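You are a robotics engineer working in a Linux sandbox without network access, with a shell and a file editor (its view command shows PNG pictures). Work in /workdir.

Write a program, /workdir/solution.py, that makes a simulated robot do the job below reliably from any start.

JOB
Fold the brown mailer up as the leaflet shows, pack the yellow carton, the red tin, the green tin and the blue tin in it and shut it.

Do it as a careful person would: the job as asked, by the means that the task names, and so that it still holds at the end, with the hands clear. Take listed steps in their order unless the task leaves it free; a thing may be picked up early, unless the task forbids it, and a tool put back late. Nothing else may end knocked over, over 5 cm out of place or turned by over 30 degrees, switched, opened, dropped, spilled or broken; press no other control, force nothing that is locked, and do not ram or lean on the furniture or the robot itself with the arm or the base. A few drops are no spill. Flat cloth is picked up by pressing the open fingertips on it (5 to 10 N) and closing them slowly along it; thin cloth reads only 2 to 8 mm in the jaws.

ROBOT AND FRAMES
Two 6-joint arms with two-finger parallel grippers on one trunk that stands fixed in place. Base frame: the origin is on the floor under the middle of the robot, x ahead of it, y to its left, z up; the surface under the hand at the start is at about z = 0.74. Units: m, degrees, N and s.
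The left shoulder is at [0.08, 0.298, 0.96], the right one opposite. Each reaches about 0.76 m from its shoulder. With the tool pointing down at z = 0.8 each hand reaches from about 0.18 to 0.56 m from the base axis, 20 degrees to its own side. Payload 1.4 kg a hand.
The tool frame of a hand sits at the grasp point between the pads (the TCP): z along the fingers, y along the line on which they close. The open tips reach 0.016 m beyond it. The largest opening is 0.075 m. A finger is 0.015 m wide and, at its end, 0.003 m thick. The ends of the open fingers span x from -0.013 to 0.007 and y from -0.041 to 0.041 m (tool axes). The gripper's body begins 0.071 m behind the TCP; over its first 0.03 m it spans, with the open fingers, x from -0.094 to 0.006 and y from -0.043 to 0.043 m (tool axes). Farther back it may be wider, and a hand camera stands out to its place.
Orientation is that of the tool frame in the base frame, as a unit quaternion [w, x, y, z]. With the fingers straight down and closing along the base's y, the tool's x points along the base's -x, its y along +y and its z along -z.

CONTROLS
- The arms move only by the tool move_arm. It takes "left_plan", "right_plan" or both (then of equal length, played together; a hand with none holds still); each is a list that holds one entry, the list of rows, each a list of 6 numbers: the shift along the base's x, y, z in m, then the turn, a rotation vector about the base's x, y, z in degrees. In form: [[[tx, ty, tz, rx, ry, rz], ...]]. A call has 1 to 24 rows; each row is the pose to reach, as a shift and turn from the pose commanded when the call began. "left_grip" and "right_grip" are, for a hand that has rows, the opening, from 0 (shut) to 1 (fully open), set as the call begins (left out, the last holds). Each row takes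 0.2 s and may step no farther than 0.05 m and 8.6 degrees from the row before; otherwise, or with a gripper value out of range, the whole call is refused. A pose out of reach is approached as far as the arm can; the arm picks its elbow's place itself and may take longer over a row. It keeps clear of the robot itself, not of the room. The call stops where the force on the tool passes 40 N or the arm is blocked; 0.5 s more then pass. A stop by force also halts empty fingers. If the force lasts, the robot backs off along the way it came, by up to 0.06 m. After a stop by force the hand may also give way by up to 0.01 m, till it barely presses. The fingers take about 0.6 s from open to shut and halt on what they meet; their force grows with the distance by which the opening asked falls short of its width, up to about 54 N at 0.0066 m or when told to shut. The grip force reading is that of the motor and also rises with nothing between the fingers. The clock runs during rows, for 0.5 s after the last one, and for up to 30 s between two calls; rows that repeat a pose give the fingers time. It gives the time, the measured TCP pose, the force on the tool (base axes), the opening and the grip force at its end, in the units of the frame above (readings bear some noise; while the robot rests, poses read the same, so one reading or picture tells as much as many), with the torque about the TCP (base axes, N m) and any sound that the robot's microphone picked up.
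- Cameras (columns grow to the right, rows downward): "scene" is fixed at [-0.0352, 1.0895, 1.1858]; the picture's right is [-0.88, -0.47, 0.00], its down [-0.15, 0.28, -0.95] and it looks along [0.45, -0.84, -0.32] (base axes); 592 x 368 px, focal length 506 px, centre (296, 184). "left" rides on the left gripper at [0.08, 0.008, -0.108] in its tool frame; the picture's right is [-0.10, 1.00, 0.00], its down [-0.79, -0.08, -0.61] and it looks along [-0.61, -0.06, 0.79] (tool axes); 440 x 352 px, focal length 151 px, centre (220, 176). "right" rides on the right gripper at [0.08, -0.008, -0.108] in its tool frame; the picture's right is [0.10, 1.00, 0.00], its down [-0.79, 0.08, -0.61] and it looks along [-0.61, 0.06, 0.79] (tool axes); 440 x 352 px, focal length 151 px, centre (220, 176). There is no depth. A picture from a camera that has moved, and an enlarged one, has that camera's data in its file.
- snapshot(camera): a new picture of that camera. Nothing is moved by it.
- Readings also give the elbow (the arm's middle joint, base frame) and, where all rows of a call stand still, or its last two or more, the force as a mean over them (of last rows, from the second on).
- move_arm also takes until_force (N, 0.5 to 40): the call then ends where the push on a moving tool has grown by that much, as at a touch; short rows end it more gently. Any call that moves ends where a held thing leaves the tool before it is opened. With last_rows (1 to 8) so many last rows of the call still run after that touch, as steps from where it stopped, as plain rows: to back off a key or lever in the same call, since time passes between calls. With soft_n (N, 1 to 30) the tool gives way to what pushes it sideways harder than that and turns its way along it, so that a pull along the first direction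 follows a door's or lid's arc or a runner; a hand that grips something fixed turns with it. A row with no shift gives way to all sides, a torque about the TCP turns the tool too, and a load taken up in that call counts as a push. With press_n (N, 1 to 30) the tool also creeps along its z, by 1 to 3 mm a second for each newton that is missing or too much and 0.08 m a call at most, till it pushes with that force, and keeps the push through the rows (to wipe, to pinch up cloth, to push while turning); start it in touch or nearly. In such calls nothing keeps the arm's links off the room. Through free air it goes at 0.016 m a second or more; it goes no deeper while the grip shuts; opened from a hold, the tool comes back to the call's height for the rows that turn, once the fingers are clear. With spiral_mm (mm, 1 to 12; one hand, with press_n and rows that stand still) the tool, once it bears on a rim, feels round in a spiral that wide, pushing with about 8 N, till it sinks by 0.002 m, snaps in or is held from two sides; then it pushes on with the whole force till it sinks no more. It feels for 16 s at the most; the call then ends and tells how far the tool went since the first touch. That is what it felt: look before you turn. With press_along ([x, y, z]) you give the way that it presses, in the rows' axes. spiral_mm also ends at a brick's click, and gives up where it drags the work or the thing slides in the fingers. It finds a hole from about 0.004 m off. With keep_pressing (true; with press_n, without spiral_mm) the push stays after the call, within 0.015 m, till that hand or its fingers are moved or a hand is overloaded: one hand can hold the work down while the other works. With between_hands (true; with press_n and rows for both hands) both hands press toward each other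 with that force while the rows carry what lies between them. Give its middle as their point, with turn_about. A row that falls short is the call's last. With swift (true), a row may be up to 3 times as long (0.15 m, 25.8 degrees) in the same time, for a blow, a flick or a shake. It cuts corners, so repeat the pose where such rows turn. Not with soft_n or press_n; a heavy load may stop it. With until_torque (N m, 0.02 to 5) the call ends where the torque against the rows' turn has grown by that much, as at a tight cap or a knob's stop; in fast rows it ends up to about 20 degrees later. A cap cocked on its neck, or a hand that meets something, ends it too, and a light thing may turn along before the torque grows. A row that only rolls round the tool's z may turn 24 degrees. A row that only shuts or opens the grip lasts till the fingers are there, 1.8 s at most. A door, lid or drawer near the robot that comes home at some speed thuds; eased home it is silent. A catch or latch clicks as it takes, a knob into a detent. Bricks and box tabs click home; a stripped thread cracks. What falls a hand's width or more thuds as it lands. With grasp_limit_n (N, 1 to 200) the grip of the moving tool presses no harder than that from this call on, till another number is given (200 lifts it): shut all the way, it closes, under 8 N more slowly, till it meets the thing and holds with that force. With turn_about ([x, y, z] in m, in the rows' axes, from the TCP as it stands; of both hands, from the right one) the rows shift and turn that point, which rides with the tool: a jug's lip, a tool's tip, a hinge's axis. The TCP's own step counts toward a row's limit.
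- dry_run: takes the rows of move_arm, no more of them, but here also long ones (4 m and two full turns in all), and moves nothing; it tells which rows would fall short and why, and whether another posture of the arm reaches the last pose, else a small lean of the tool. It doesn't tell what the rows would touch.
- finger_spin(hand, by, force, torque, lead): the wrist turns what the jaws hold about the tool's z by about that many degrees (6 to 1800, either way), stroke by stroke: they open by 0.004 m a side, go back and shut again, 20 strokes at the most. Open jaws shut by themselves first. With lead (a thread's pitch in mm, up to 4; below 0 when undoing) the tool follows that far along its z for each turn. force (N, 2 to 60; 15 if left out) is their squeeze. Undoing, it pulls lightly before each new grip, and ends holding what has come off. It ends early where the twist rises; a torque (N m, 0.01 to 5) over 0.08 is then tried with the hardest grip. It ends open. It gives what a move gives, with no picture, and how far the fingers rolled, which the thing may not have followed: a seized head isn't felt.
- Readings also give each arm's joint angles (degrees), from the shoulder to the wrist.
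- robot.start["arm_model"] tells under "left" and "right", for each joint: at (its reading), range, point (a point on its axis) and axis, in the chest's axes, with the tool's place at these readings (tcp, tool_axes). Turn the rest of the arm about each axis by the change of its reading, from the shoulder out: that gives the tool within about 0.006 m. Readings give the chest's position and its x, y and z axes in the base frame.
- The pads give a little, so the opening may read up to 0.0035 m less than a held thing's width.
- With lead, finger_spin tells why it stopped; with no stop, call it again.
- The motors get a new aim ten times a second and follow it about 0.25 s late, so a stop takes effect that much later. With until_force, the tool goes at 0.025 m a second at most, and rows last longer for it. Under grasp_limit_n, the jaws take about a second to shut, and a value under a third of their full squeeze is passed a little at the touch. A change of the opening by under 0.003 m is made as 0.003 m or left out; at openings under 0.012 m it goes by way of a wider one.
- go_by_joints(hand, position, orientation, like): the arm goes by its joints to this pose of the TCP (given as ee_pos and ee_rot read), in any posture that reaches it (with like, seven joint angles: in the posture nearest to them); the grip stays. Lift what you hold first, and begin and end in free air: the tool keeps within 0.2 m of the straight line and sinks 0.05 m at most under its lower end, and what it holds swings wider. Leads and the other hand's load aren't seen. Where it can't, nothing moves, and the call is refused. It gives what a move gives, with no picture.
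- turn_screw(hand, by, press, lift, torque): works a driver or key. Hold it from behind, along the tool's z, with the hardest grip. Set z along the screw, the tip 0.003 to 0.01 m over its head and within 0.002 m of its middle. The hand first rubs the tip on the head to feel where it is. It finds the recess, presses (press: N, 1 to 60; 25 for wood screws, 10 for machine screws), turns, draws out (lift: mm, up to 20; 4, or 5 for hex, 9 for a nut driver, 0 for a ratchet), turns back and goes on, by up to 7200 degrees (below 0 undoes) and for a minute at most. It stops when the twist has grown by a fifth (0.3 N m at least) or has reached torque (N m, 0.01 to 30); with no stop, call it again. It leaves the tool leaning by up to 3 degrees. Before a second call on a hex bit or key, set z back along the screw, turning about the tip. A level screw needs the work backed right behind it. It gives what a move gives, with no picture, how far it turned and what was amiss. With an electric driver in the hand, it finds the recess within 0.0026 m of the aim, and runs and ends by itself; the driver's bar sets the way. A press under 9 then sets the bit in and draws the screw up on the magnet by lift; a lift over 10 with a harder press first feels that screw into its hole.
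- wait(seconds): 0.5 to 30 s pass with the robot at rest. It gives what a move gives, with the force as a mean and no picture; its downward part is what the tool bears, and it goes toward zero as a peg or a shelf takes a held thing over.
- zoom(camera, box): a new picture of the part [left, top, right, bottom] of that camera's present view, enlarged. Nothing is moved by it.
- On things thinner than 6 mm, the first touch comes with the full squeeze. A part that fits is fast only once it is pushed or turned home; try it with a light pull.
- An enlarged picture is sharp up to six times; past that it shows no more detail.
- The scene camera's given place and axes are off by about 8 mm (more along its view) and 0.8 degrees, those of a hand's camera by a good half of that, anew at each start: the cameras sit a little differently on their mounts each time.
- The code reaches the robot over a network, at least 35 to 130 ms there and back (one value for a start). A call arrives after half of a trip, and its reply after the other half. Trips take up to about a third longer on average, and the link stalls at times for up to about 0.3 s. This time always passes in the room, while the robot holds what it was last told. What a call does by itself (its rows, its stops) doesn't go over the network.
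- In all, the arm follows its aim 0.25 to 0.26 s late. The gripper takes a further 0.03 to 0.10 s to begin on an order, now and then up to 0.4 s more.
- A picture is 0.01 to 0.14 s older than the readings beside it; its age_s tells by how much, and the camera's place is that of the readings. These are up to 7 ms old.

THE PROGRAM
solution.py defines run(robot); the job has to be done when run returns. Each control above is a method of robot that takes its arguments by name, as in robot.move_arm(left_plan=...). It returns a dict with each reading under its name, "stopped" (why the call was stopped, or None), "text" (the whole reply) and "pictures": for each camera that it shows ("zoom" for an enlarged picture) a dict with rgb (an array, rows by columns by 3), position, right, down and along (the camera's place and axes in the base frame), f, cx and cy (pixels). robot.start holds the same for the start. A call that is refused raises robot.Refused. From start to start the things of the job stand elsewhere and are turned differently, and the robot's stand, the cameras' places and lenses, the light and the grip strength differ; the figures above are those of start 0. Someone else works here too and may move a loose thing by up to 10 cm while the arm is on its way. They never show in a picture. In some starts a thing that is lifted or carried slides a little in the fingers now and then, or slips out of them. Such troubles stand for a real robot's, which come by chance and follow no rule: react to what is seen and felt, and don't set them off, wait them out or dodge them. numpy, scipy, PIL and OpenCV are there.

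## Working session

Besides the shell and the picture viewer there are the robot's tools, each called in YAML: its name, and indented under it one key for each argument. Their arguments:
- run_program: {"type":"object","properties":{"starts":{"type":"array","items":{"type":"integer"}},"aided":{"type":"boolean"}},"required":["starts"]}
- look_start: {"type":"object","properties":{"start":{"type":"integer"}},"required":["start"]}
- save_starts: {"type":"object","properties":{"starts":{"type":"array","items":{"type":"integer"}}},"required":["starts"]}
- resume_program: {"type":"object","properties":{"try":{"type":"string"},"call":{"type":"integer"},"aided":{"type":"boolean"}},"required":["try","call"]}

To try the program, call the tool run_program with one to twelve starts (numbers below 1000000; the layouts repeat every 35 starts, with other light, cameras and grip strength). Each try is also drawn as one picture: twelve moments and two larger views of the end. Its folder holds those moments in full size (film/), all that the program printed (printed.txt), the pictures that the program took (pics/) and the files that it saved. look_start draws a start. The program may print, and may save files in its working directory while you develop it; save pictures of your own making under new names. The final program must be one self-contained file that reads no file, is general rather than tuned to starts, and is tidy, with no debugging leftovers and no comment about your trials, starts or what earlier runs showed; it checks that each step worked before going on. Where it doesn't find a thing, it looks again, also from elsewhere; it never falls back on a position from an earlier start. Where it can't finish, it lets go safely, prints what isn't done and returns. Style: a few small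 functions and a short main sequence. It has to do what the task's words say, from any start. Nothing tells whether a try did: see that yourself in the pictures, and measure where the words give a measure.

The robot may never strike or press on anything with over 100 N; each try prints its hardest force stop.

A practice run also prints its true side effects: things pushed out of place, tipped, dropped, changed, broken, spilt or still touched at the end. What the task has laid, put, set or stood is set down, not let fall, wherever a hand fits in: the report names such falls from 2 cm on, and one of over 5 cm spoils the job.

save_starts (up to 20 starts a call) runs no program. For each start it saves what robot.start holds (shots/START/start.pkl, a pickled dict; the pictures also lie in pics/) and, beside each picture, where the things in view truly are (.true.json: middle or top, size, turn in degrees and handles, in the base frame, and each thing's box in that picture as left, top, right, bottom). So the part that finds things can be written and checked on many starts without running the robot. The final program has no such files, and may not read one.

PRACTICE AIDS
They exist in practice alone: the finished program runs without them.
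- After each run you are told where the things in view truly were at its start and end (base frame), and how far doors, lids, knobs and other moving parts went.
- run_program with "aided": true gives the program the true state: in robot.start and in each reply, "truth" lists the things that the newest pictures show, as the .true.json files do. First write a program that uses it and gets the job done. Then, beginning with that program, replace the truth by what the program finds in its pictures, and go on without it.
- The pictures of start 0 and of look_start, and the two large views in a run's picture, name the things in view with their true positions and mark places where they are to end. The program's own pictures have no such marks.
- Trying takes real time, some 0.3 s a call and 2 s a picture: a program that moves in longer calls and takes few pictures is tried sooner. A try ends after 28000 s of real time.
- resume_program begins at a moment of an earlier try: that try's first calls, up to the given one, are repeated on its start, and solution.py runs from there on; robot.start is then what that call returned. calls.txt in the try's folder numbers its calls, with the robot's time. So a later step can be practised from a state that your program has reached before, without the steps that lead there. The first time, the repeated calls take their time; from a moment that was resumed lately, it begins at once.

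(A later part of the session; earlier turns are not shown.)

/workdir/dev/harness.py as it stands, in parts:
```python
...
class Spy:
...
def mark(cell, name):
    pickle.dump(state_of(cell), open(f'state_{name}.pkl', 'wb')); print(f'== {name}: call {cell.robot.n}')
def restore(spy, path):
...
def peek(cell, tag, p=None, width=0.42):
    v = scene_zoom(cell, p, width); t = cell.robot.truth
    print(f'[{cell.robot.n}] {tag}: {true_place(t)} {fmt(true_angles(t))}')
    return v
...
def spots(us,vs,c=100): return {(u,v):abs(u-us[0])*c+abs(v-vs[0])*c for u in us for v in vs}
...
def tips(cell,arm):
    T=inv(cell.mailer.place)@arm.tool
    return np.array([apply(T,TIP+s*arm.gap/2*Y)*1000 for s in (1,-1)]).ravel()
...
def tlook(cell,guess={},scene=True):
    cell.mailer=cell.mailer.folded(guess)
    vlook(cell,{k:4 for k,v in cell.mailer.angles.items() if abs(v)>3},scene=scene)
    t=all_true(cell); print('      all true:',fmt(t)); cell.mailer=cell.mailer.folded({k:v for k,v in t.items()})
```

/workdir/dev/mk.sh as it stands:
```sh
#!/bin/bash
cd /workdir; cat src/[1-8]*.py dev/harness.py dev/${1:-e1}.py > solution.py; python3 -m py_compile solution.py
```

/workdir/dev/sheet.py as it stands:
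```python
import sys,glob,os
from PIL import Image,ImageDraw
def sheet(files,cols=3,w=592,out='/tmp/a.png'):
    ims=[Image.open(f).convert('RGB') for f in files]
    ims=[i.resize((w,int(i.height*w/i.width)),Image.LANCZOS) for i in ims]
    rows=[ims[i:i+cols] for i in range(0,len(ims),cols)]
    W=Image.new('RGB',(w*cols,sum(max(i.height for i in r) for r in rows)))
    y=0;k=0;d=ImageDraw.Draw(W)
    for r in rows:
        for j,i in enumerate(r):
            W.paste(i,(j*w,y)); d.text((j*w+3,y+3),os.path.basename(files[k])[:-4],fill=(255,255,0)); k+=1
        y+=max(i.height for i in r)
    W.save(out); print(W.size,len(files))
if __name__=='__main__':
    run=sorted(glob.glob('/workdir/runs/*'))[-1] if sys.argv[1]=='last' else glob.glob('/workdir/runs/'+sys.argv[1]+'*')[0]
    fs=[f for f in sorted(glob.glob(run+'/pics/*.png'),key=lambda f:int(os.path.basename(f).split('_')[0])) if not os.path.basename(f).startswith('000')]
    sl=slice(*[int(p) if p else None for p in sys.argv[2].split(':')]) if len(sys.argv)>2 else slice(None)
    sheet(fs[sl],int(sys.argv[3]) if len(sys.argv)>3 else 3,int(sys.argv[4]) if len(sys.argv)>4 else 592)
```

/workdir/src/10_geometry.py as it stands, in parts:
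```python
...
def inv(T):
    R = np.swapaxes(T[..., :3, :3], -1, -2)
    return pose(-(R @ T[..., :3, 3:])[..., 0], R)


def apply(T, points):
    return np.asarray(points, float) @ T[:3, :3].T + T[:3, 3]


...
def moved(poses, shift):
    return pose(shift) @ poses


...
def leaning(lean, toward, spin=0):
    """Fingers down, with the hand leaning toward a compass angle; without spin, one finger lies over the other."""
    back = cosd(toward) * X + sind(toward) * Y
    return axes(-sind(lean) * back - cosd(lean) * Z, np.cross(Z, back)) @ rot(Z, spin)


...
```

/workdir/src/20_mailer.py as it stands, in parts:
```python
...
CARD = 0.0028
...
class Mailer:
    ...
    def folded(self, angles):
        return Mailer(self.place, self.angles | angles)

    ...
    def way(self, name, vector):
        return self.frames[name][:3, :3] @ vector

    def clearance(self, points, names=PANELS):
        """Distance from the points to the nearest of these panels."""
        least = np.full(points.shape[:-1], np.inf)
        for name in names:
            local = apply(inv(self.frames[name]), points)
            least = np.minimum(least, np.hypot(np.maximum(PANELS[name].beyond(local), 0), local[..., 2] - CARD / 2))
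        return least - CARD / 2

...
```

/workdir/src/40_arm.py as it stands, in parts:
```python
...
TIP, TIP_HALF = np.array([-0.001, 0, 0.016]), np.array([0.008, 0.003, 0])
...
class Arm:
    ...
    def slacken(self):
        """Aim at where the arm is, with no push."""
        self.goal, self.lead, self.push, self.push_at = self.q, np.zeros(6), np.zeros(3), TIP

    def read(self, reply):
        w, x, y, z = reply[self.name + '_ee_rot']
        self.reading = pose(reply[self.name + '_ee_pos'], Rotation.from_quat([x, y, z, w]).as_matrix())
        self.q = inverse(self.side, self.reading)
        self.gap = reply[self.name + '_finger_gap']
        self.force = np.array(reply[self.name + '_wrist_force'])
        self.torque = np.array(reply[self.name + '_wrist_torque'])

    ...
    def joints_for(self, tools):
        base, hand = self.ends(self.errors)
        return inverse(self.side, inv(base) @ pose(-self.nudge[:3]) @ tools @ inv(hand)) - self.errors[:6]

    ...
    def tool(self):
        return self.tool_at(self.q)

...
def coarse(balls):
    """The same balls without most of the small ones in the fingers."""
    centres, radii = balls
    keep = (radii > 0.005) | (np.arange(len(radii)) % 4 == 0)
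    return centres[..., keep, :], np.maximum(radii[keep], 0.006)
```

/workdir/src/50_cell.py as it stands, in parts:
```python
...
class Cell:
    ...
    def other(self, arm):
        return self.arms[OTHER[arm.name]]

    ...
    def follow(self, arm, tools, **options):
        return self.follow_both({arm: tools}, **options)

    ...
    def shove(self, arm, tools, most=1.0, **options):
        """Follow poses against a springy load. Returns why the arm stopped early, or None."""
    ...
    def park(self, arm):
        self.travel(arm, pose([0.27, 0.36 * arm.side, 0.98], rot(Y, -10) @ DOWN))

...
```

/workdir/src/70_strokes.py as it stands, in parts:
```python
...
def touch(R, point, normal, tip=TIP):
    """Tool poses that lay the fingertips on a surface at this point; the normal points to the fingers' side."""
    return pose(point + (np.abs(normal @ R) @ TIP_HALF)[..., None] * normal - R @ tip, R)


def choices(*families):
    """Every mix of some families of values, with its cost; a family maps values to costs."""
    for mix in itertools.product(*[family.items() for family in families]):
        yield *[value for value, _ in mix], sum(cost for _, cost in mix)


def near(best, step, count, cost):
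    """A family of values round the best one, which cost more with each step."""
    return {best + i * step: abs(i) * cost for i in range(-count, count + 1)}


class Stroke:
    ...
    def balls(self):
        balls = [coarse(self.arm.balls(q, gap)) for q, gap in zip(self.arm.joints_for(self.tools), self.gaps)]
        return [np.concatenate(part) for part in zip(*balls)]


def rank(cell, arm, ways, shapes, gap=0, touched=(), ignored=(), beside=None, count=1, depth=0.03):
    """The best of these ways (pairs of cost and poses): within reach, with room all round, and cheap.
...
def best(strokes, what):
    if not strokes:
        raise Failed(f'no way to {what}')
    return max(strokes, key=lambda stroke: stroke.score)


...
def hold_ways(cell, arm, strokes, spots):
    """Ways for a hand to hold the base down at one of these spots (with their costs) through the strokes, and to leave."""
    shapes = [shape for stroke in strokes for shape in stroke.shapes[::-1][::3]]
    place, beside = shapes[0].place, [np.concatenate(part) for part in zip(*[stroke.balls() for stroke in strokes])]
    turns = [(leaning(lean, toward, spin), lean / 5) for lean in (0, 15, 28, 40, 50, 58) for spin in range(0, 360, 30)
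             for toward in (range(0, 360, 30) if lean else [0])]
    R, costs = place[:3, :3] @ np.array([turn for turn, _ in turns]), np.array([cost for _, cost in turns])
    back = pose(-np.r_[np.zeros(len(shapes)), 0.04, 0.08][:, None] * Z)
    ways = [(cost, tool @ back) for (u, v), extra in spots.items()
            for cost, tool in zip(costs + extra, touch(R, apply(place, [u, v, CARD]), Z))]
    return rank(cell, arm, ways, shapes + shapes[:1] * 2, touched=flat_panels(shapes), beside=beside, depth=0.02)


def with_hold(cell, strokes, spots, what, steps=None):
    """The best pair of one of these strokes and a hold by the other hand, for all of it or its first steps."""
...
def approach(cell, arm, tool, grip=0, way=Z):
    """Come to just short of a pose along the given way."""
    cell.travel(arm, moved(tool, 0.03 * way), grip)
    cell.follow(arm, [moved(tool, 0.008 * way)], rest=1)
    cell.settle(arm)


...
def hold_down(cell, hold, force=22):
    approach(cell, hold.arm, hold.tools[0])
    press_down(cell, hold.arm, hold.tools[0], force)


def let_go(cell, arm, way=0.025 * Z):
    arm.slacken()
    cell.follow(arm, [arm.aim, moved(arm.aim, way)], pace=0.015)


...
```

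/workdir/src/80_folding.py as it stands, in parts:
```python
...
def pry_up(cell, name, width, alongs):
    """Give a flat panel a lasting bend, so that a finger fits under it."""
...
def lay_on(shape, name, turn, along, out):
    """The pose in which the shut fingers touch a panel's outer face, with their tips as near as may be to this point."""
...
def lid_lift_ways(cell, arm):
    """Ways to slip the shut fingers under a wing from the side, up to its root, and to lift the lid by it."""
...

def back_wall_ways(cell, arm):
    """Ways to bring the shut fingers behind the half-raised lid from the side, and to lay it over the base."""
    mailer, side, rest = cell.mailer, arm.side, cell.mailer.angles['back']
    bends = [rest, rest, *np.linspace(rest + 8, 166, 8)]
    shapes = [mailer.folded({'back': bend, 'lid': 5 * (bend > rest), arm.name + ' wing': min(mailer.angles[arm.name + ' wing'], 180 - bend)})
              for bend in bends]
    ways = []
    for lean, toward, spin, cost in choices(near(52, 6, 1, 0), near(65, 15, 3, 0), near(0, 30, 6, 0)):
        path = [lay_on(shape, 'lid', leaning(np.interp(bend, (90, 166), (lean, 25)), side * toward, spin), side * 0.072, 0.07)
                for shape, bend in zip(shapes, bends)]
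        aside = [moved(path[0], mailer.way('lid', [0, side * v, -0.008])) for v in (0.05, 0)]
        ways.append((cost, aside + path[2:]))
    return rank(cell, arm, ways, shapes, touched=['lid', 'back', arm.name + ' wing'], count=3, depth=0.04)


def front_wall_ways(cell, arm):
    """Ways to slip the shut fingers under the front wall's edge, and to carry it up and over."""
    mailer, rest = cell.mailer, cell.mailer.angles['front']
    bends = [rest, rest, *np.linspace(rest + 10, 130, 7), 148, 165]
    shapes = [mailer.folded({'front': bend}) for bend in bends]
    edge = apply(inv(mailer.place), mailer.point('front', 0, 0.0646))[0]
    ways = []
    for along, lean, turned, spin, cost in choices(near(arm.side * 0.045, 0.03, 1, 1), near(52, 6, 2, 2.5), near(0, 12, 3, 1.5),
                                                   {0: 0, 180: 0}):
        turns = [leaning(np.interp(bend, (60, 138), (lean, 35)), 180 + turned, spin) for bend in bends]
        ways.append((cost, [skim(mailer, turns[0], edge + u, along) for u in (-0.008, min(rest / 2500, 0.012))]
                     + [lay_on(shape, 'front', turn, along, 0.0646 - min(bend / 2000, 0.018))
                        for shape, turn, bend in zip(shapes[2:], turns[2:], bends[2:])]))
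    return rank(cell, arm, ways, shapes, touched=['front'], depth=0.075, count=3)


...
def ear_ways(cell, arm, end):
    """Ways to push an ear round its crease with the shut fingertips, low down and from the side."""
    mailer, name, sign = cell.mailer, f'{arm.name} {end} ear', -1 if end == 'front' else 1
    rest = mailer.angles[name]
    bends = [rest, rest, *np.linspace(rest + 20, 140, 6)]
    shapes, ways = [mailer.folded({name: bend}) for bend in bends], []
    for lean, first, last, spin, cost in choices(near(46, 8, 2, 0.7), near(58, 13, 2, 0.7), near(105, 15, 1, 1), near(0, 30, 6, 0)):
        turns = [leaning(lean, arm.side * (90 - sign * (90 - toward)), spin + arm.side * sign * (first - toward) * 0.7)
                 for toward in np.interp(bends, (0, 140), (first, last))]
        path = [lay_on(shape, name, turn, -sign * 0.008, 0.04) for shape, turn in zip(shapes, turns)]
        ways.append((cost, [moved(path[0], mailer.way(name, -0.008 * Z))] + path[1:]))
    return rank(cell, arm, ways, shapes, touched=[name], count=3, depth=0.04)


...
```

```bash
cd /workdir && python3 - <<'E'
import re
p='src/80_folding.py'; s=open(p).read()
old=s[s.index('    bends = [rest, rest, *np.linspace(rest + 8, 166, 8)]'):s.index("        aside = [moved(path[0], mailer.way('lid'")]
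new='''    bends = [rest, rest, *np.linspace(rest + 8, 154, 7)]
    shapes = [mailer.folded({'back': bend, arm.name + ' wing': min(mailer.angles[arm.name + ' wing'], 165 - bend)}) for bend in bends]
    ways = []
    for lean, toward, spin, cost in choices(near(52, 6, 1, 0), near(65, 15, 3, 0), near(0, 30, 6, 0)):
        path = [lay_on(shape, 'lid', leaning(np.interp(bend, (90, 154), (lean, 28)), side * toward, spin), side * 0.075, 0.02)
                for shape, bend in zip(shapes, bends)]
'''
s=s.replace(old,new).replace("7), 148, 165]","7), 146, 160]")
open(p,'w').write(s)
E
cat > dev/e11.py <<'E'
def go(cell,arm,tools,most=1,look=False):
    for t in tools:
        why=cell.shove(arm,[t],most); print('  ',arm.force,cell.other(arm).force,why)
        if look: peek(cell,'step')
def experiment(spy):
    cell = restore(spy,'/workdir/runs/032_start14/state_front.pkl')
    cell.mailer=cell.mailer.folded({'front':5})
    pry_up(cell,'front',0.0646,{-0.05:0,0.05:0,-0.075:2,0.075:2}); tlook(cell,{'front':18})
    arm=cell.arms['left']
    s,h=with_hold(cell,front_wall_ways(cell,arm),spots((0.04,0.055),(-0.04,-0.08)),'front')
    print(s.score,h.score,s.tools[0][:3,2],h.tools[0][:3,2],apply(inv(cell.mailer.place),apply(h.tools[0],TIP))*1000)
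    cell.park(arm); hold_down(cell,h); print(h.arm.force,tips(cell,h.arm))
    approach(cell,arm,s.tools[0]); cell.follow(arm,s.tools[:2],pace=0.006); go(cell,arm,s.tools[2:])
    cell.robot.wait(seconds=10); peek(cell,'end'); arm.slacken()
    cell.follow(arm,s.tools[-2:-7:-1]); let_go(cell,arm,-0.06*arm.tool[:3,2]); peek(cell,'released'); let_go(cell,h.arm,-0.08*h.arm.tool[:3,2])
    tlook(cell,{'front':92})
    mark(cell,'front')
    arm=cell.arms['right']
    s,h=with_hold(cell,lid_lift_ways(cell,arm),spots((0.0,-0.015),(0.03,0.06)),'lid'); print(s.score,h.score)
    cell.park(arm); hold_down(cell,h); print(h.arm.force,tips(cell,h.arm))
    approach(cell,arm,s.tools[0]); cell.follow(arm,s.tools[:3],pace=0.006); cell.shove(arm,s.tools[3:],0.5); peek(cell,'lifted')
    arm.slacken(); cell.follow(arm,s.tools[[5,4]]); let_go(cell,arm,-0.08*arm.tool[:3,2])
    let_go(cell,h.arm,-0.05*h.arm.tool[:3,2])
    tlook(cell,{'back':42,'right wing':25})
    mark(cell,'lifted')
    s,h=with_hold(cell,back_wall_ways(cell,arm),spots((0,0.02,-0.02),(0.185,0.2)),'back')
    print(s.score,h.score,h.tools[0][:3,2],apply(inv(cell.mailer.place),apply(h.tools[0],TIP))*1000)
    hold_down(cell,h,27); print(h.arm.force,tips(cell,h.arm))
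    approach(cell,arm,s.tools[0],way=-s.tools[0][:3,2]); cell.follow(arm,s.tools[:2],pace=0.006); go(cell,arm,s.tools[2:],1,True)
    cell.robot.wait(seconds=10); peek(cell,'end'); arm.slacken()
    cell.follow(arm,s.tools[-2:-7:-1]); let_go(cell,arm,-0.08*arm.tool[:3,2]); peek(cell,'released'); let_go(cell,h.arm)
    tlook(cell,{'back':88})
    mark(cell,'back')
E
dev/mk.sh e11
```

```text
(no output)
```

resume_program:
  try: "032_start14"
  call: 188
  aided: true

```text
start 14: the program ran to its end; ended at 516 s after 109 calls; force stops 0; side effects: none; picture: runs/047_start14/film.png
truly, at the start (base frame, m): brown mailer middle [0.372, 0.043, 0.741], turned -92.0 degrees; yellow carton middle [0.529, -0.175, 0.751], turned -54.0 degrees; brown mailer inside top [0.376, 0.043, 0.743], turned -92.0 degrees; red tin middle [0.313, 0.359, 0.75], turned 120.0 degrees; green tin middle [0.526, 0.245, 0.75], turned -123.0 degrees; blue tin middle [0.27, -0.25, 0.75], turned -76.0 degrees; brown mailer right front ear middle [0.272, -0.082, 0.741], turned to -0.0 degrees (shut 90.0, open 0.0); brown mailer right outer wall middle [0.367, -0.093, 0.741], turned to 0.0 degrees (shut 90.0, open 0.0); brown mailer front wall middle [0.276, 0.047, 0.741], turned to 0.0 degrees (shut 90.0, open 0.0); brown mailer right wall top middle [0.365, -0.129, 0.741], turned to 0.0 degrees (shut 90.0, open 0.0); brown mailer right inner wall middle [0.364, -0.164, 0.741], turned to 0.0 degrees (shut 90.0, open 0.0); brown mailer left front ear middle [0.282, 0.175, 0.741], turned to -0.0 degrees (shut 90.0, open 0.0); brown mailer left outer wall middle [0.378, 0.179, 0.741], turned to 0.0 degrees (shut 90.0, open 0.0); brown mailer left wall top middle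 [0.379, 0.215, 0.741], turned to 0.0 degrees (shut 90.0, open 0.0); brown mailer right back ear middle [0.462, -0.089, 0.741], turned to 0.0 degrees (shut 90.0, open 0.0); brown mailer left inner wall middle [0.381, 0.25, 0.741], turned to 0.0 degrees (shut 90.0, open 0.0)
truly, at the end (base frame, m): brown mailer middle [0.39, -0.051, 0.742], turned -134.0 degrees; yellow carton middle [0.427, -0.598, 0.751], turned 0.0 degrees; red tin middle [0.313, 0.359, 0.75], turned 120.0 degrees; green tin middle [0.422, 0.448, 0.75], turned 90.0 degrees; brown mailer left wall top middle [0.51, 0.072, 0.742], turned to -1.0 degrees (shut 90.0, open 0.0); brown mailer left inner wall middle [0.535, 0.098, 0.742], turned to 0.9 degrees (shut 90.0, open 0.0); brown mailer left outer wall middle [0.485, 0.047, 0.742], turned to 0.1 degrees (shut 90.0, open 0.0); brown mailer left front ear middle [0.427, 0.092, 0.772], turned to -9.1 degrees (shut 90.0, open 0.0); brown mailer right lid wing middle [0.386, -0.206, 0.864], turned to 25.0 degrees (shut 90.0, open 0.0); brown mailer left back ear middle [0.532, -0.01, 0.771], turned to -0.9 degrees (shut 90.0, open 0.0); brown mailer tuck flap middle [0.505, -0.163, 0.936], turned to -0.8 degrees (shut 90.0, open 0.0); brown mailer lid middle [0.471, -0.13, 0.858], turned to -14.3 degrees (shut 90.0, open 0.0); brown mailer right back ear middle [0.352, -0.194, 0.771], turned to -0.9 degrees (shut 90.0, open 0.0); brown mailer left lid wing middle [0.553, -0.048, 0.858], turned to -1.4 degrees (shut 90.0, open 0.0); brown mailer front wall middle [0.341, -0.003, 0.773], turned to 81.7 degrees (shut 90.0, open 0.0); brown mailer back wall middle [0.442, -0.102, 0.773], turned to 73.7 degrees (shut 90.0, open 0.0)
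truly, parts that move: brown mailer right front ear turns from 90 (shut) to 0 (open) degrees: -0 at the start, -21.5 to -0 on the way, -9.1 at the end; brown mailer right outer wall turns from 90 (shut) to 0 (open) degrees: 0 at the start, 0 to 0.5 on the way, 0 at the end; brown mailer front wall turns from 90 (shut) to 0 (open) degrees: 0 at the start, 0 to 144.1 on the way, 81.7 at the end; brown mailer right wall top turns from 90 (shut) to 0 (open) degrees: 0 at the start, 0 to 0.4 on the way, 0.3 at the end; brown mailer right inner wall turns from 90 (shut) to 0 (open) degrees: 0 at the start, 0 to 0 on the way, 0 at the end; brown mailer left front ear turns from 90 (shut) to 0 (open) degrees: -0 at the start, -21.5 to -0 on the way, -9.1 at the end; brown mailer left outer wall turns from 90 (shut) to 0 (open) degrees: 0 at the start, -0.2 to 0.5 on the way, 0.1 at the end; brown mailer left wall top turns from 90 (shut) to 0 (open) degrees: 0 at the start, -1 to 0.5 on the way, -1 at the end
=13 agree 516 | true [394. -59. -36. 742.   0.] front=25
      all true: front=25
3.4869428189399994 12.0 [ 0.4 -0.5 -0.8] [ 0.  0. -1.] [ 40.  -40.    2.8]
[-1.9  0.3 20. ] [ 39.5 -40.6   0.7  39.5 -40.6   0.7]
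   [-1.1  0.2 -5.5] [-0.5  1.4 20.2] None
   [-2.1  0.7 -4.7] [ 0.1  1.3 19.8] None
   [-3.6  1.2 -7.8] [ 0.5  1.1 21.4] None
   [-7.8  8.1  1.1] [ 3.5  1.9 21.7] None
   [-5.5  6.4  0.4] [ 1.2  2.1 21.2] None
   [-6.6  6.7  1.2] [ 1.7  1.2 20.5] None
   [-6.6  4.4  1. ] [ 2.7  2.9 20.4] None
   [-5.   4.7  4.3] [ 2.1  1.3 19.9] None
   [-10.5   8.3  13.4] [ 2.5  1.4 20.9] None
[235] end: [405. -62. -41. 741.   0.] LFE=-22 front=144 RFE=-22
[238] released: [405. -62. -41. 741.   0.] front=86 LFE=-9 RFE=-9 RW=15
[242] look: seen [400.7 -62.7 -41.2] front=85 RW=12 agree 693 | true [405. -62. -41. 741.   0.] LFE=-9 front=86 RFE=-9 RW=15
      all true: front=86 LFE=-9 RFE=-9 RW=15
== front: call 242
12.0 4.382213116466641
[-6.4  3.8 32.9] [-28.5  30.8  -4.9 -28.5  30.8  -4.9]
[258] lifted: [412. -64. -38. 741.   0.] RW=26 front=85 back=97 LFE=-9 lid=4
[264] look: seen [407.2 -64.  -37.6] front=83 back=41 LFE=-10 RFE=-11 RW=23 agree 580 | true [411. -62. -37. 741.   0.] front=82 RW=25 LFE=-9 back=40 RFE=-9
      all true: front=82 RW=25 LFE=-9 back=40 RFE=-9
== lifted: call 264
5.606076544329463 9.439799701121878 [ 0.  0. -1.] [-20.  185.    2.8]
[-1.5  1.7 26.9] [-26.6 183.4  -3.5 -26.6 183.4  -3.5]
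   [ 6.4 -4.  -4.3] [ 0.3  2.2 28.1] None
[276] step: [411. -62. -37. 742.   0.] RW=25 LFE=-9 back=43
   [ 4.4 -2.5 -2.8] [ 0.6  2.8 27.3] None
[278] step: [411. -62. -37. 743.   0.] RW=25 LFE=-9 back=60
   [ 5.6 -3.7 -2.3] [ 0.4  2.  27.3] None
[280] step: [411. -62. -37. 743.   1.] RW=25 LFE=-9 back=78
   [ 6.7 -3.  -2.8] [ 0.3  2.1 27.3] None
[282] step: [411. -62. -38. 742.   0.] RW=25 LFE=-9 lid=2 back=97
   [ 6.  -2.2 -2.2] [ 0.   2.4 27.2] None
[284] step: [410. -62. -38. 742.   0.] RW=25 LFE=-9 lid=2 back=114
   [ 3.  -6.   2.3] [-1.3  3.3 27. ] None
[286] step: [398. -55. -42. 742.   0.] RW=25 LFE=-9 lid=-7 back=121
   [ 6.2 -5.5  6.9] [-0.8  2.6 27.7] None
[288] step: [390. -51. -44. 742.   0.] RW=25 LFE=-9 back=135 lid=-30
[290] end: [390. -51. -44. 742.   0.] RW=25 LFE=-9 back=135 lid=-30
[293] released: [390. -51. -44. 742.   0.] LFE=-9 RW=25 lid=-14
[297] look: seen [386.3 -52.1 -44.5] front=80 back=70 LFE=-10 RFE=-10 RW=33 agree 559 | true [390. -51. -44. 742.   0.] LFE=-9 RW=25 lid=-14
      all true: LFE=-9 RW=25 lid=-14
== back: call 297
```

```bash
cd /workdir && python3 dev/sheet.py last 4: 5 380
```

```text
(1900, 1452) 25
```

View /tmp/a.png

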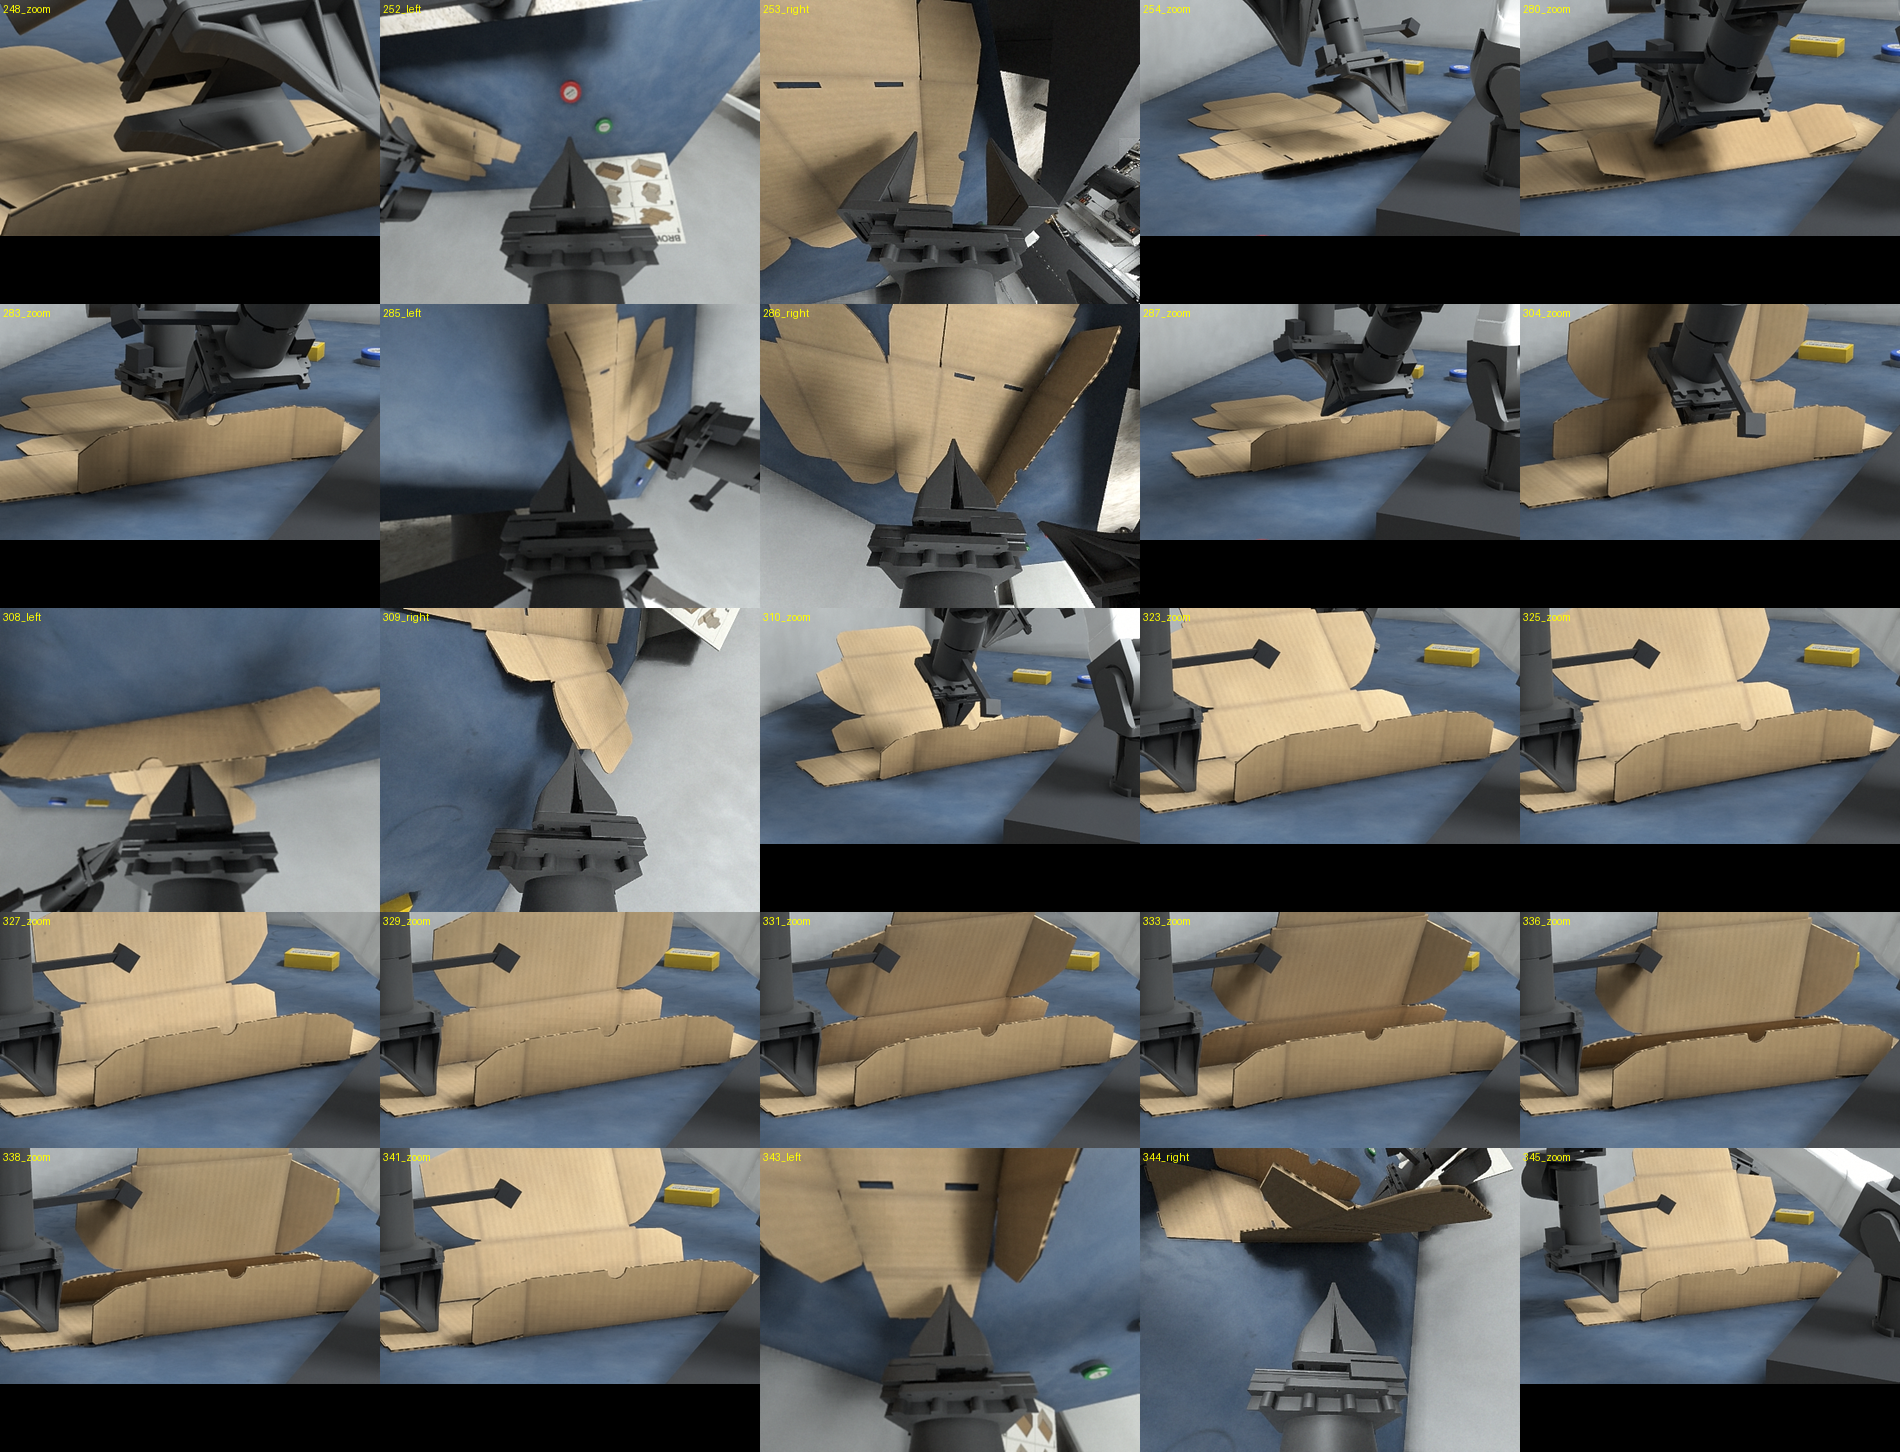

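```bash
cd /workdir && python3 - <<'E'
p='src/80_folding.py'; s=open(p).read()
old=s[s.index('def back_wall_ways'):s.index("def front_wall_ways")]
new='''def lid_hold(cell, arm):
    """A hold on the base whose hand stands across it, as a stop for the lid."""
    place, shapes = cell.mailer.place, [cell.mailer.folded({'back': 90})]
    ways = [(cost, [place @ touch(leaning(12, 180, spin), np.array([-0.025, v, CARD]), Z)])
            for v, spin, cost in choices(near(0.03, 0.02, 2, 1), {0: 0, 180: 2})]
    return best(rank(cell, arm, ways, shapes, touched=['base'], depth=0.02), 'hold the base')


def leaning_on(shape, arm):
    """The shape with its lid bent back as far as the hand makes it."""
    centres, radii = arm.balls(arm.q)
    shapes = [shape.folded({'lid': bend}) for bend in range(0, -80, -2)]
    return next(shape for shape in shapes if (shape.clearance(centres, ['lid', 'tuck']) > radii).all())


def back_wall_ways(cell, arm):
    """Ways to bring the shut fingers behind the half-raised lid from the side, and to fold the back wall far over."""
    mailer, side, rest = cell.mailer, arm.side, cell.mailer.angles['back']
    bends = [rest, rest, *np.linspace(rest + 8, 148, 8)]
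    shapes, holder = [leaning_on(mailer.folded({'back': bend}), cell.other(arm)) for bend in bends], cell.other(arm)
    ways = []
    for lean, toward, last, spin, cost in choices(near(52, 6, 1, 0), near(65, 15, 3, 0), {0: 0, -15: 1}, near(0, 30, 6, 0)):
        path = [lay_on(shape, 'lid', leaning(lean, side * (toward + np.interp(bend, (90, 148), (0, last))), spin), side * 0.075, 0.014)
                for shape, bend in zip(shapes, bends)]
        aside = [moved(path[0], mailer.way('lid', [0, side * v, -0.008])) for v in (0.05, 0)]
        ways.append((cost, aside + path[2:]))
    return rank(cell, arm, ways, shapes, touched=['lid', 'back', arm.name + ' wing'], count=3, depth=0.04, beside=coarse(holder.balls(holder.q)))


'''
s=s.replace(old,new).replace("7), 146, 160]","7), 141, 150]").replace("np.linspace(rest + 20, 140, 6)","np.linspace(rest + 20, 146, 6)").replace("-sign * 0.008, 0.04)","-sign * 0.017, 0.04)")
open(p,'w').write(s)
p='src/70_strokes.py'; s=open(p).read()
s=s.replace("stroke.shapes[::-1][::3]]","stroke.shapes[::-1]]")
open(p,'w').write(s)
E
cat > dev/e11.py <<'E'
def go(cell,arm,tools,most=1,look=False):
    for t in tools:
        why=cell.shove(arm,[t],most); print('  ',arm.force,cell.other(arm).force,why)
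        if look: peek(cell,'step')
def experiment(spy):
    cell = restore(spy,'/workdir/runs/032_start14/state_front.pkl')
    cell.mailer=cell.mailer.folded({'front':5})
    pry_up(cell,'front',0.0646,{-0.05:0,0.05:0,-0.075:2,0.075:2}); tlook(cell,{'front':18})
    mark(cell,'pried')
    arm=cell.arms['right']
    h=lid_hold(cell,cell.other(arm)); s=best(lid_lift_ways(cell,arm),'lid'); print(s.score,h.score)
    cell.park(arm); hold_down(cell,h); print(h.arm.force,tips(cell,h.arm))
    approach(cell,arm,s.tools[0]); cell.follow(arm,s.tools[:3],pace=0.006); cell.shove(arm,s.tools[3:],0.5); cell.robot.wait(seconds=5); peek(cell,'lifted')
    arm.slacken(); cell.follow(arm,s.tools[[5,4]]); let_go(cell,arm,-0.08*arm.tool[:3,2])
    tlook(cell,{'back':50,'right wing':25})
    mark(cell,'lifted')
    s=best(back_wall_ways(cell,arm),'back'); print(s.score,[x.angles['lid'] for x in s.shapes],s.tools[0][:3,2])
    approach(cell,arm,s.tools[0],way=-s.tools[0][:3,2]); cell.follow(arm,s.tools[:2],pace=0.006); go(cell,arm,s.tools[2:],1,True)
    cell.robot.wait(seconds=10); peek(cell,'end'); arm.slacken()
    cell.follow(arm,s.tools[-2:-7:-1]); let_go(cell,arm,-0.08*arm.tool[:3,2]); peek(cell,'released'); let_go(cell,h.arm,0.08*Z)
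    tlook(cell,{'back':84,'lid':-25})
    mark(cell,'back')
    arm=cell.arms['left']
    s,h=with_hold(cell,front_wall_ways(cell,arm),spots((0.02,0.035),(-0.04,0,-0.08)),'front')
    print(s.score,h.score,s.tools[0][:3,2],h.tools[0][:3,2],apply(inv(cell.mailer.place),apply(h.tools[0],TIP))*1000)
    cell.park(arm); hold_down(cell,h); print(h.arm.force,tips(cell,h.arm))
    approach(cell,arm,s.tools[0]); cell.follow(arm,s.tools[:2],pace=0.006); go(cell,arm,s.tools[2:])
    cell.robot.wait(seconds=10); peek(cell,'end'); arm.slacken()
    cell.follow(arm,s.tools[-2:-7:-1]); let_go(cell,arm,-0.06*arm.tool[:3,2]); peek(cell,'released'); let_go(cell,h.arm,-0.08*h.arm.tool[:3,2])
    tlook(cell,{'front':86})
    mark(cell,'front')
E
dev/mk.sh e11
cat > dev/t.py <<'E'
exec(open('/workdir/dev/lib.py').read()); exec(open('/workdir/dev/harness.py').read())
class R: start=None; Refused=Exception
cell=restore(Spy(R),'/workdir/runs/044_start14/state_lifted.pkl')
arm=cell.arms['right']; h=lid_hold(cell,cell.other(arm)); print(h.score,(inv(cell.mailer.place)@h.tools[0])[:3])
h.arm.q=h.arm.joints_for(h.tools[0]); h.arm.gap=0
cell.mailer=cell.mailer.folded({'back':50})
ss=back_wall_ways(cell,arm)
for s in ss: print(s.score,[x.angles['lid'] for x in s.shapes],(inv(cell.mailer.place)@s.tools[-1])[:3,2])
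if not ss: rank=why_not; back_wall_ways(cell,arm)
E
python3 dev/t.py
```

```text
12.0 [[-0.  -1.   0.2 -0. ]
 [-1.   0.  -0.   0. ]
 [ 0.  -0.2 -1.   0. ]]
10.94788031244009 [0, 0, 0, 0, 0, 0, -14, -34, -50, -66] [-0.5  0.6 -0.5]
9.94788031244009 [0, 0, 0, 0, 0, 0, -14, -34, -50, -66] [-0.7  0.5 -0.5]
8.996738363962294 [0, 0, 0, 0, 0, 0, -14, -34, -50, -66] [-0.7  0.5 -0.5]
```

```bash
cd /workdir && cat > dev/t.py <<'E'
exec(open('/workdir/dev/lib.py').read()); exec(open('/workdir/dev/harness.py').read())
class R: start=None; Refused=Exception
cell=restore(Spy(R),'/workdir/runs/044_start14/state_lifted.pkl')
arm=cell.arms['left']; arm.gap=0
for lean in (12,20,28):
  for spin in (0,180):
    T=cell.mailer.place @ touch(leaning(lean, 180, spin), np.array([-0.025, 0.03, CARD]), Z)
    arm.q=arm.joints_for(T)
    sh=leaning_on(cell.mailer.folded({'back':146}),arm); c,r=arm.balls(arm.q); g=sh.clearance(c,['lid','tuck'])-r; i=g.argmin()
    print(lean,spin,arm.q,sh.angles['lid'],i,len(r),apply(inv(cell.mailer.place),c[i])*1000,r[i])
E
python3 dev/t.py
```

```text
12 0 [38.8 44.5 96.7 26.7 91.1 99.6] -64 128 129 [-10.5  68.7 194.4] 0.038
12 180 [ 50.2  47.9  90.   30.4  93.6 -69.3] -62 128 129 [-14.  -28.4 194.1] 0.038
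20 0 [ 39.3  40.2 107.6  12.   92.3  99.8] -54 128 129 [-36.8  68.5 194.8] 0.038
20 180 [ 51.3  43.5 101.1  16.2  96.4 -68.9] -52 128 129 [-40.3 -28.8 193.9] 0.038
28 0 [ 39.8  37.8 117.3  -3.1  93.6  99.8] -44 128 129 [-62.9  68.4 191.4] 0.038
28 180 [ 52.5  40.9 110.7   1.7  99.5 -68.9] -44 128 129 [-66.2 -28.9 190.1] 0.038
```

```bash
cd /workdir && sed -i 's/leaning(12, 180, spin)/leaning(25, 180, spin)/' src/80_folding.py && dev/mk.sh e11
```

```text
(no output)
```

resume_program:
  try: "032_start14"
  call: 188
  aided: true

```text
start 14: the program ran to its end; ended at 522 s after 109 calls; force stops 0; side effects: none; picture: runs/048_start14/film.png
truly, at the start (base frame, m): brown mailer middle [0.372, 0.043, 0.741], turned -92.0 degrees; yellow carton middle [0.529, -0.175, 0.751], turned -54.0 degrees; brown mailer inside top [0.376, 0.043, 0.743], turned -92.0 degrees; red tin middle [0.313, 0.359, 0.75], turned 120.0 degrees; green tin middle [0.526, 0.245, 0.75], turned -123.0 degrees; blue tin middle [0.27, -0.25, 0.75], turned -76.0 degrees; brown mailer right front ear middle [0.272, -0.082, 0.741], turned to -0.0 degrees (shut 90.0, open 0.0); brown mailer right outer wall middle [0.367, -0.093, 0.741], turned to 0.0 degrees (shut 90.0, open 0.0); brown mailer front wall middle [0.276, 0.047, 0.741], turned to 0.0 degrees (shut 90.0, open 0.0); brown mailer right wall top middle [0.365, -0.129, 0.741], turned to 0.0 degrees (shut 90.0, open 0.0); brown mailer right inner wall middle [0.364, -0.164, 0.741], turned to 0.0 degrees (shut 90.0, open 0.0); brown mailer left front ear middle [0.282, 0.175, 0.741], turned to -0.0 degrees (shut 90.0, open 0.0); brown mailer left outer wall middle [0.378, 0.179, 0.741], turned to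 0.0 degrees (shut 90.0, open 0.0); brown mailer left wall top middle [0.379, 0.215, 0.741], turned to 0.0 degrees (shut 90.0, open 0.0); brown mailer right back ear middle [0.462, -0.089, 0.741], turned to 0.0 degrees (shut 90.0, open 0.0); brown mailer left inner wall middle [0.381, 0.25, 0.741], turned to 0.0 degrees (shut 90.0, open 0.0)
truly, at the end (base frame, m): brown mailer middle [0.413, -0.066, 0.741], turned -126.0 degrees; yellow carton middle [0.427, -0.598, 0.751], turned 0.0 degrees; brown mailer inside top [0.417, -0.069, 0.743], turned -126.0 degrees; red tin middle [0.313, 0.359, 0.75], turned 120.0 degrees; green tin middle [0.422, 0.448, 0.75], turned 90.0 degrees; blue tin middle [0.305, -0.603, 0.75], turned 32.0 degrees; brown mailer back wall middle [0.474, -0.109, 0.773], turned to 72.0 degrees (shut 90.0, open 0.0); brown mailer lid middle [0.51, -0.135, 0.856], turned to -15.3 degrees (shut 90.0, open 0.0); brown mailer right lid wing middle [0.437, -0.223, 0.862], turned to 24.9 degrees (shut 90.0, open 0.0); brown mailer left front ear middle [0.433, 0.078, 0.772], turned to -1.1 degrees (shut 90.0, open 0.0); brown mailer right back ear middle [0.399, -0.214, 0.771], turned to -1.0 degrees (shut 90.0, open 0.0); brown mailer front wall middle [0.358, -0.027, 0.774], turned to 82.9 degrees (shut 90.0, open 0.0); brown mailer right outer wall middle [0.334, -0.177, 0.742], turned to 0.0 degrees (shut 90.0, open 0.0); brown mailer right front ear middle [0.283, -0.131, 0.772], turned to -1.1 degrees (shut 90.0, open 0.0); brown mailer right wall top middle [0.314, -0.206, 0.742], turned to 0.3 degrees (shut 90.0, open 0.0); brown mailer tuck flap middle [0.551, -0.165, 0.931], turned to -1.3 degrees (shut 90.0, open 0.0)
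truly, parts that move: brown mailer right front ear turns from 90 (shut) to 0 (open) degrees: -0 at the start, -10.3 to -0 on the way, -1.1 at the end; brown mailer right outer wall turns from 90 (shut) to 0 (open) degrees: 0 at the start, 0 to 0.3 on the way, 0 at the end; brown mailer front wall turns from 90 (shut) to 0 (open) degrees: 0 at the start, 0 to 139.9 on the way, 82.9 at the end; brown mailer right wall top turns from 90 (shut) to 0 (open) degrees: 0 at the start, 0 to 0.4 on the way, 0.3 at the end; brown mailer right inner wall turns from 90 (shut) to 0 (open) degrees: 0 at the start, 0 to 0 on the way, 0 at the end; brown mailer left front ear turns from 90 (shut) to 0 (open) degrees: -0 at the start, -10.3 to -0 on the way, -1.1 at the end; brown mailer left outer wall turns from 90 (shut) to 0 (open) degrees: 0 at the start, 0 to 0.3 on the way, 0.1 at the end; brown mailer left wall top turns from 90 (shut) to 0 (open) degrees: 0 at the start, 0 to 0.5 on the way, 0.3 at the end
[-6.7  9.8 35.2] [-38.7  31.5  -6.6 -38.7  31.5  -6.6]
[228] lifted: [405. -63. -31. 741.   0.] RW=25 front=27 back=102 lid=6
[233] look: seen [399.2 -64.4 -31.1] front=30 back=52 RW=24 agree 282 | true [405. -63. -31. 741.   0.] front=27 RW=25 back=52
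      all true: RW=25 front=27 back=52 lid=6
== lifted: call 233
10.480591986308035 [0, 0, 0, 0, 0, 0, 0, -14, -30, -48] [-0.1  0.8 -0.5]
   [ 7.3 -2.  -4.1] [-2.8  5.6 26.1] None
[239] step: [405. -64. -31. 741.   0.] RW=25 front=27 back=58
   [ 6.2 -2.6 -3.6] [-2.5  5.7 25.5] None
[241] step: [405. -64. -31. 741.   0.] RW=25 front=27 back=69
   [ 6.  -3.2 -2.7] [-2.6  5.6 25.8] None
[243] step: [405. -64. -31. 741.   0.] RW=25 front=27 back=82
   [ 6.  -3.1 -3.2] [-2.5  6.  26.4] None
[245] step: [405. -64. -31. 741.   0.] RW=25 front=27 back=95
   [ 5.1 -3.1 -2.4] [-2.6  5.7 26.5] None
[247] step: [405. -64. -31. 741.   0.] RW=25 front=27 back=108
   [ 8.3 -5.3  1.3] [-3.1  6.2 27.6] None
[249] step: [405. -64. -31. 741.   0.] RW=25 front=27 lid=-5 back=116
   [ 2.5 -4.6  4.1] [-2.7  6.6 26.7] None
[251] step: [405. -64. -31. 741.   0.] RW=25 front=27 back=125 lid=-18
   [ 8.9 -7.1  6.2] [-2.3  5.4 26.6] None
[253] step: [405. -64. -31. 741.   0.] front=27 RW=25 RBE=-2 back=136 lid=-33 LBE=-2
[255] end: [405. -64. -31. 741.   0.] front=27 RW=25 RBE=-4 back=137 lid=-34 LBE=-4
[258] released: [405. -64. -31. 741.   0.] RW=25 front=27 back=75 lid=-15
[262] look: seen [400.8 -66.4 -31.6] front=28 back=75 lid=-15 RW=24 agree 491 | true [405. -65. -31. 741.   0.] RW=25 front=27 lid=-15 back=74
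      all true: RW=25 front=27 back=74 lid=-15
== back: call 262
2.107551627022037 10.5 [ 0.5 -0.4 -0.8] [ 0.  0. -1.] [ 35.  -40.    2.8]
[-1.   0.2 20. ] [ 33.3 -41.7   0.5  33.3 -41.7   0.5]
   [-1.  -1.4 -4.9] [-0.1 -0.3 21.3] None
   [-1.9  1.7 -6.9] [-0.3  1.1 22.2] None
   [-4.   2.2 -4. ] [ 1.4  0.8 21.3] None
   [-6.8  6.3 -0.6] [ 1.2  0.5 20.8] None
   [-5.9  6.5  1.1] [ 1.6  0.9 20.9] None
   [-7.4  4.8  1.3] [ 1.5  1.5 20.5] None
   [-7.2  5.8  3.5] [ 1.1  1.2 20.3] None
   [-4.8  3.8  4.4] [ 0.6  1.9 20.3] None
   [-8.3  4.9 10.9] [ 0.1  1.  20.4] None
[290] end: [413. -66. -36. 741.   0.] back=72 LFE=-10 front=140 RFE=-10 lid=-15
[293] released: [413. -66. -36. 741.   0.] back=72 front=83 lid=-15 RW=25
[297] look: seen [409.4 -67.6 -35.7] front=82 back=72 lid=-14 RW=28 agree 446 | true [413. -66. -36. 741.   0.] back=72 lid=-15 RW=25 front=83
      all true: back=72 front=83 lid=-15 RW=25
== front: call 297
```

```bash
cd /workdir && cut -c1-180 runs/048*/printed.txt | head -32; python3 dev/sheet.py last 7: 5 330
```

```text
pry front right 10.259487388612849 51.50000000000001 [ 0. -0. -1.]
[ 2.3  2.7 21.9] 0.0747 [-133.2  -53.    -2.1  -58.5  -53.1    0.1]
[ 1.   1.7 23.3] 0.0698 [-130.1  -52.6   -1.9  -60.3  -52.7    0.3]
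[-1.5  1.2 20.5] 0.068 [-127.1  -51.2   13.2  -60.2  -51.6    1. ] 24.2
[-1.7 -0.4 17.7] 0.061 [-119.8  -51.2   26.8  -63.9  -51.7    2.3] 34.5
[ 5.1  3.4 14. ] 0.0603 [-112.   -50.9   39.   -63.5  -51.4    3.2] 47.6
[-3.6 -0.4 13. ] 0.0601 [-101.9  -51.1   49.4  -62.8  -51.7    3.8] 60.5
[212] look: seen [389.3 -60.5 -35.9] front=25 RW=13 agree 521 | true [394. -59. -36. 742.   0.] front=27
      all true: front=27
== pried: call 212
12.0 12.0
[-6.7  9.8 35.2] [-38.7  31.5  -6.6 -38.7  31.5  -6.6]
[228] lifted: [405. -63. -31. 741.   0.] RW=25 front=27 back=102 lid=6
[233] look: seen [399.2 -64.4 -31.1] front=30 back=52 RW=24 agree 282 | true [405. -63. -31. 741.   0.] front=27 RW=25 back=52
      all true: RW=25 front=27 back=52 lid=6
== lifted: call 233
10.480591986308035 [0, 0, 0, 0, 0, 0, 0, -14, -30, -48] [-0.1  0.8 -0.5]
   [ 7.3 -2.  -4.1] [-2.8  5.6 26.1] None
[239] step: [405. -64. -31. 741.   0.] RW=25 front=27 back=58
   [ 6.2 -2.6 -3.6] [-2.5  5.7 25.5] None
[241] step: [405. -64. -31. 741.   0.] RW=25 front=27 back=69
   [ 6.  -3.2 -2.7] [-2.6  5.6 25.8] None
[243] step: [405. -64. -31. 741.   0.] RW=25 front=27 back=82
   [ 6.  -3.1 -3.2] [-2.5  6.  26.4] None
[245] step: [405. -64. -31. 741.   0.] RW=25 front=27 back=95
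   [ 5.1 -3.1 -2.4] [-2.6  5.7 26.5] None
[247] step: [405. -64. -31. 741.   0.] RW=25 front=27 back=108
   [ 8.3 -5.3  1.3] [-3.1  6.2 27.6] None
[249] step: [405. -64. -31. 741.   0.] RW=25 front=27 lid=-5 back=116
   [ 2.5 -4.6  4.1] [-2.7  6.6 26.7] None
[251] step: [405. -64. -31. 741.   0.] RW=25 front=27 back=125 lid=-18
   [ 8.9 -7.1  6.2] [-2.3  5.4 26.6] None
(1650, 1202) 23
```

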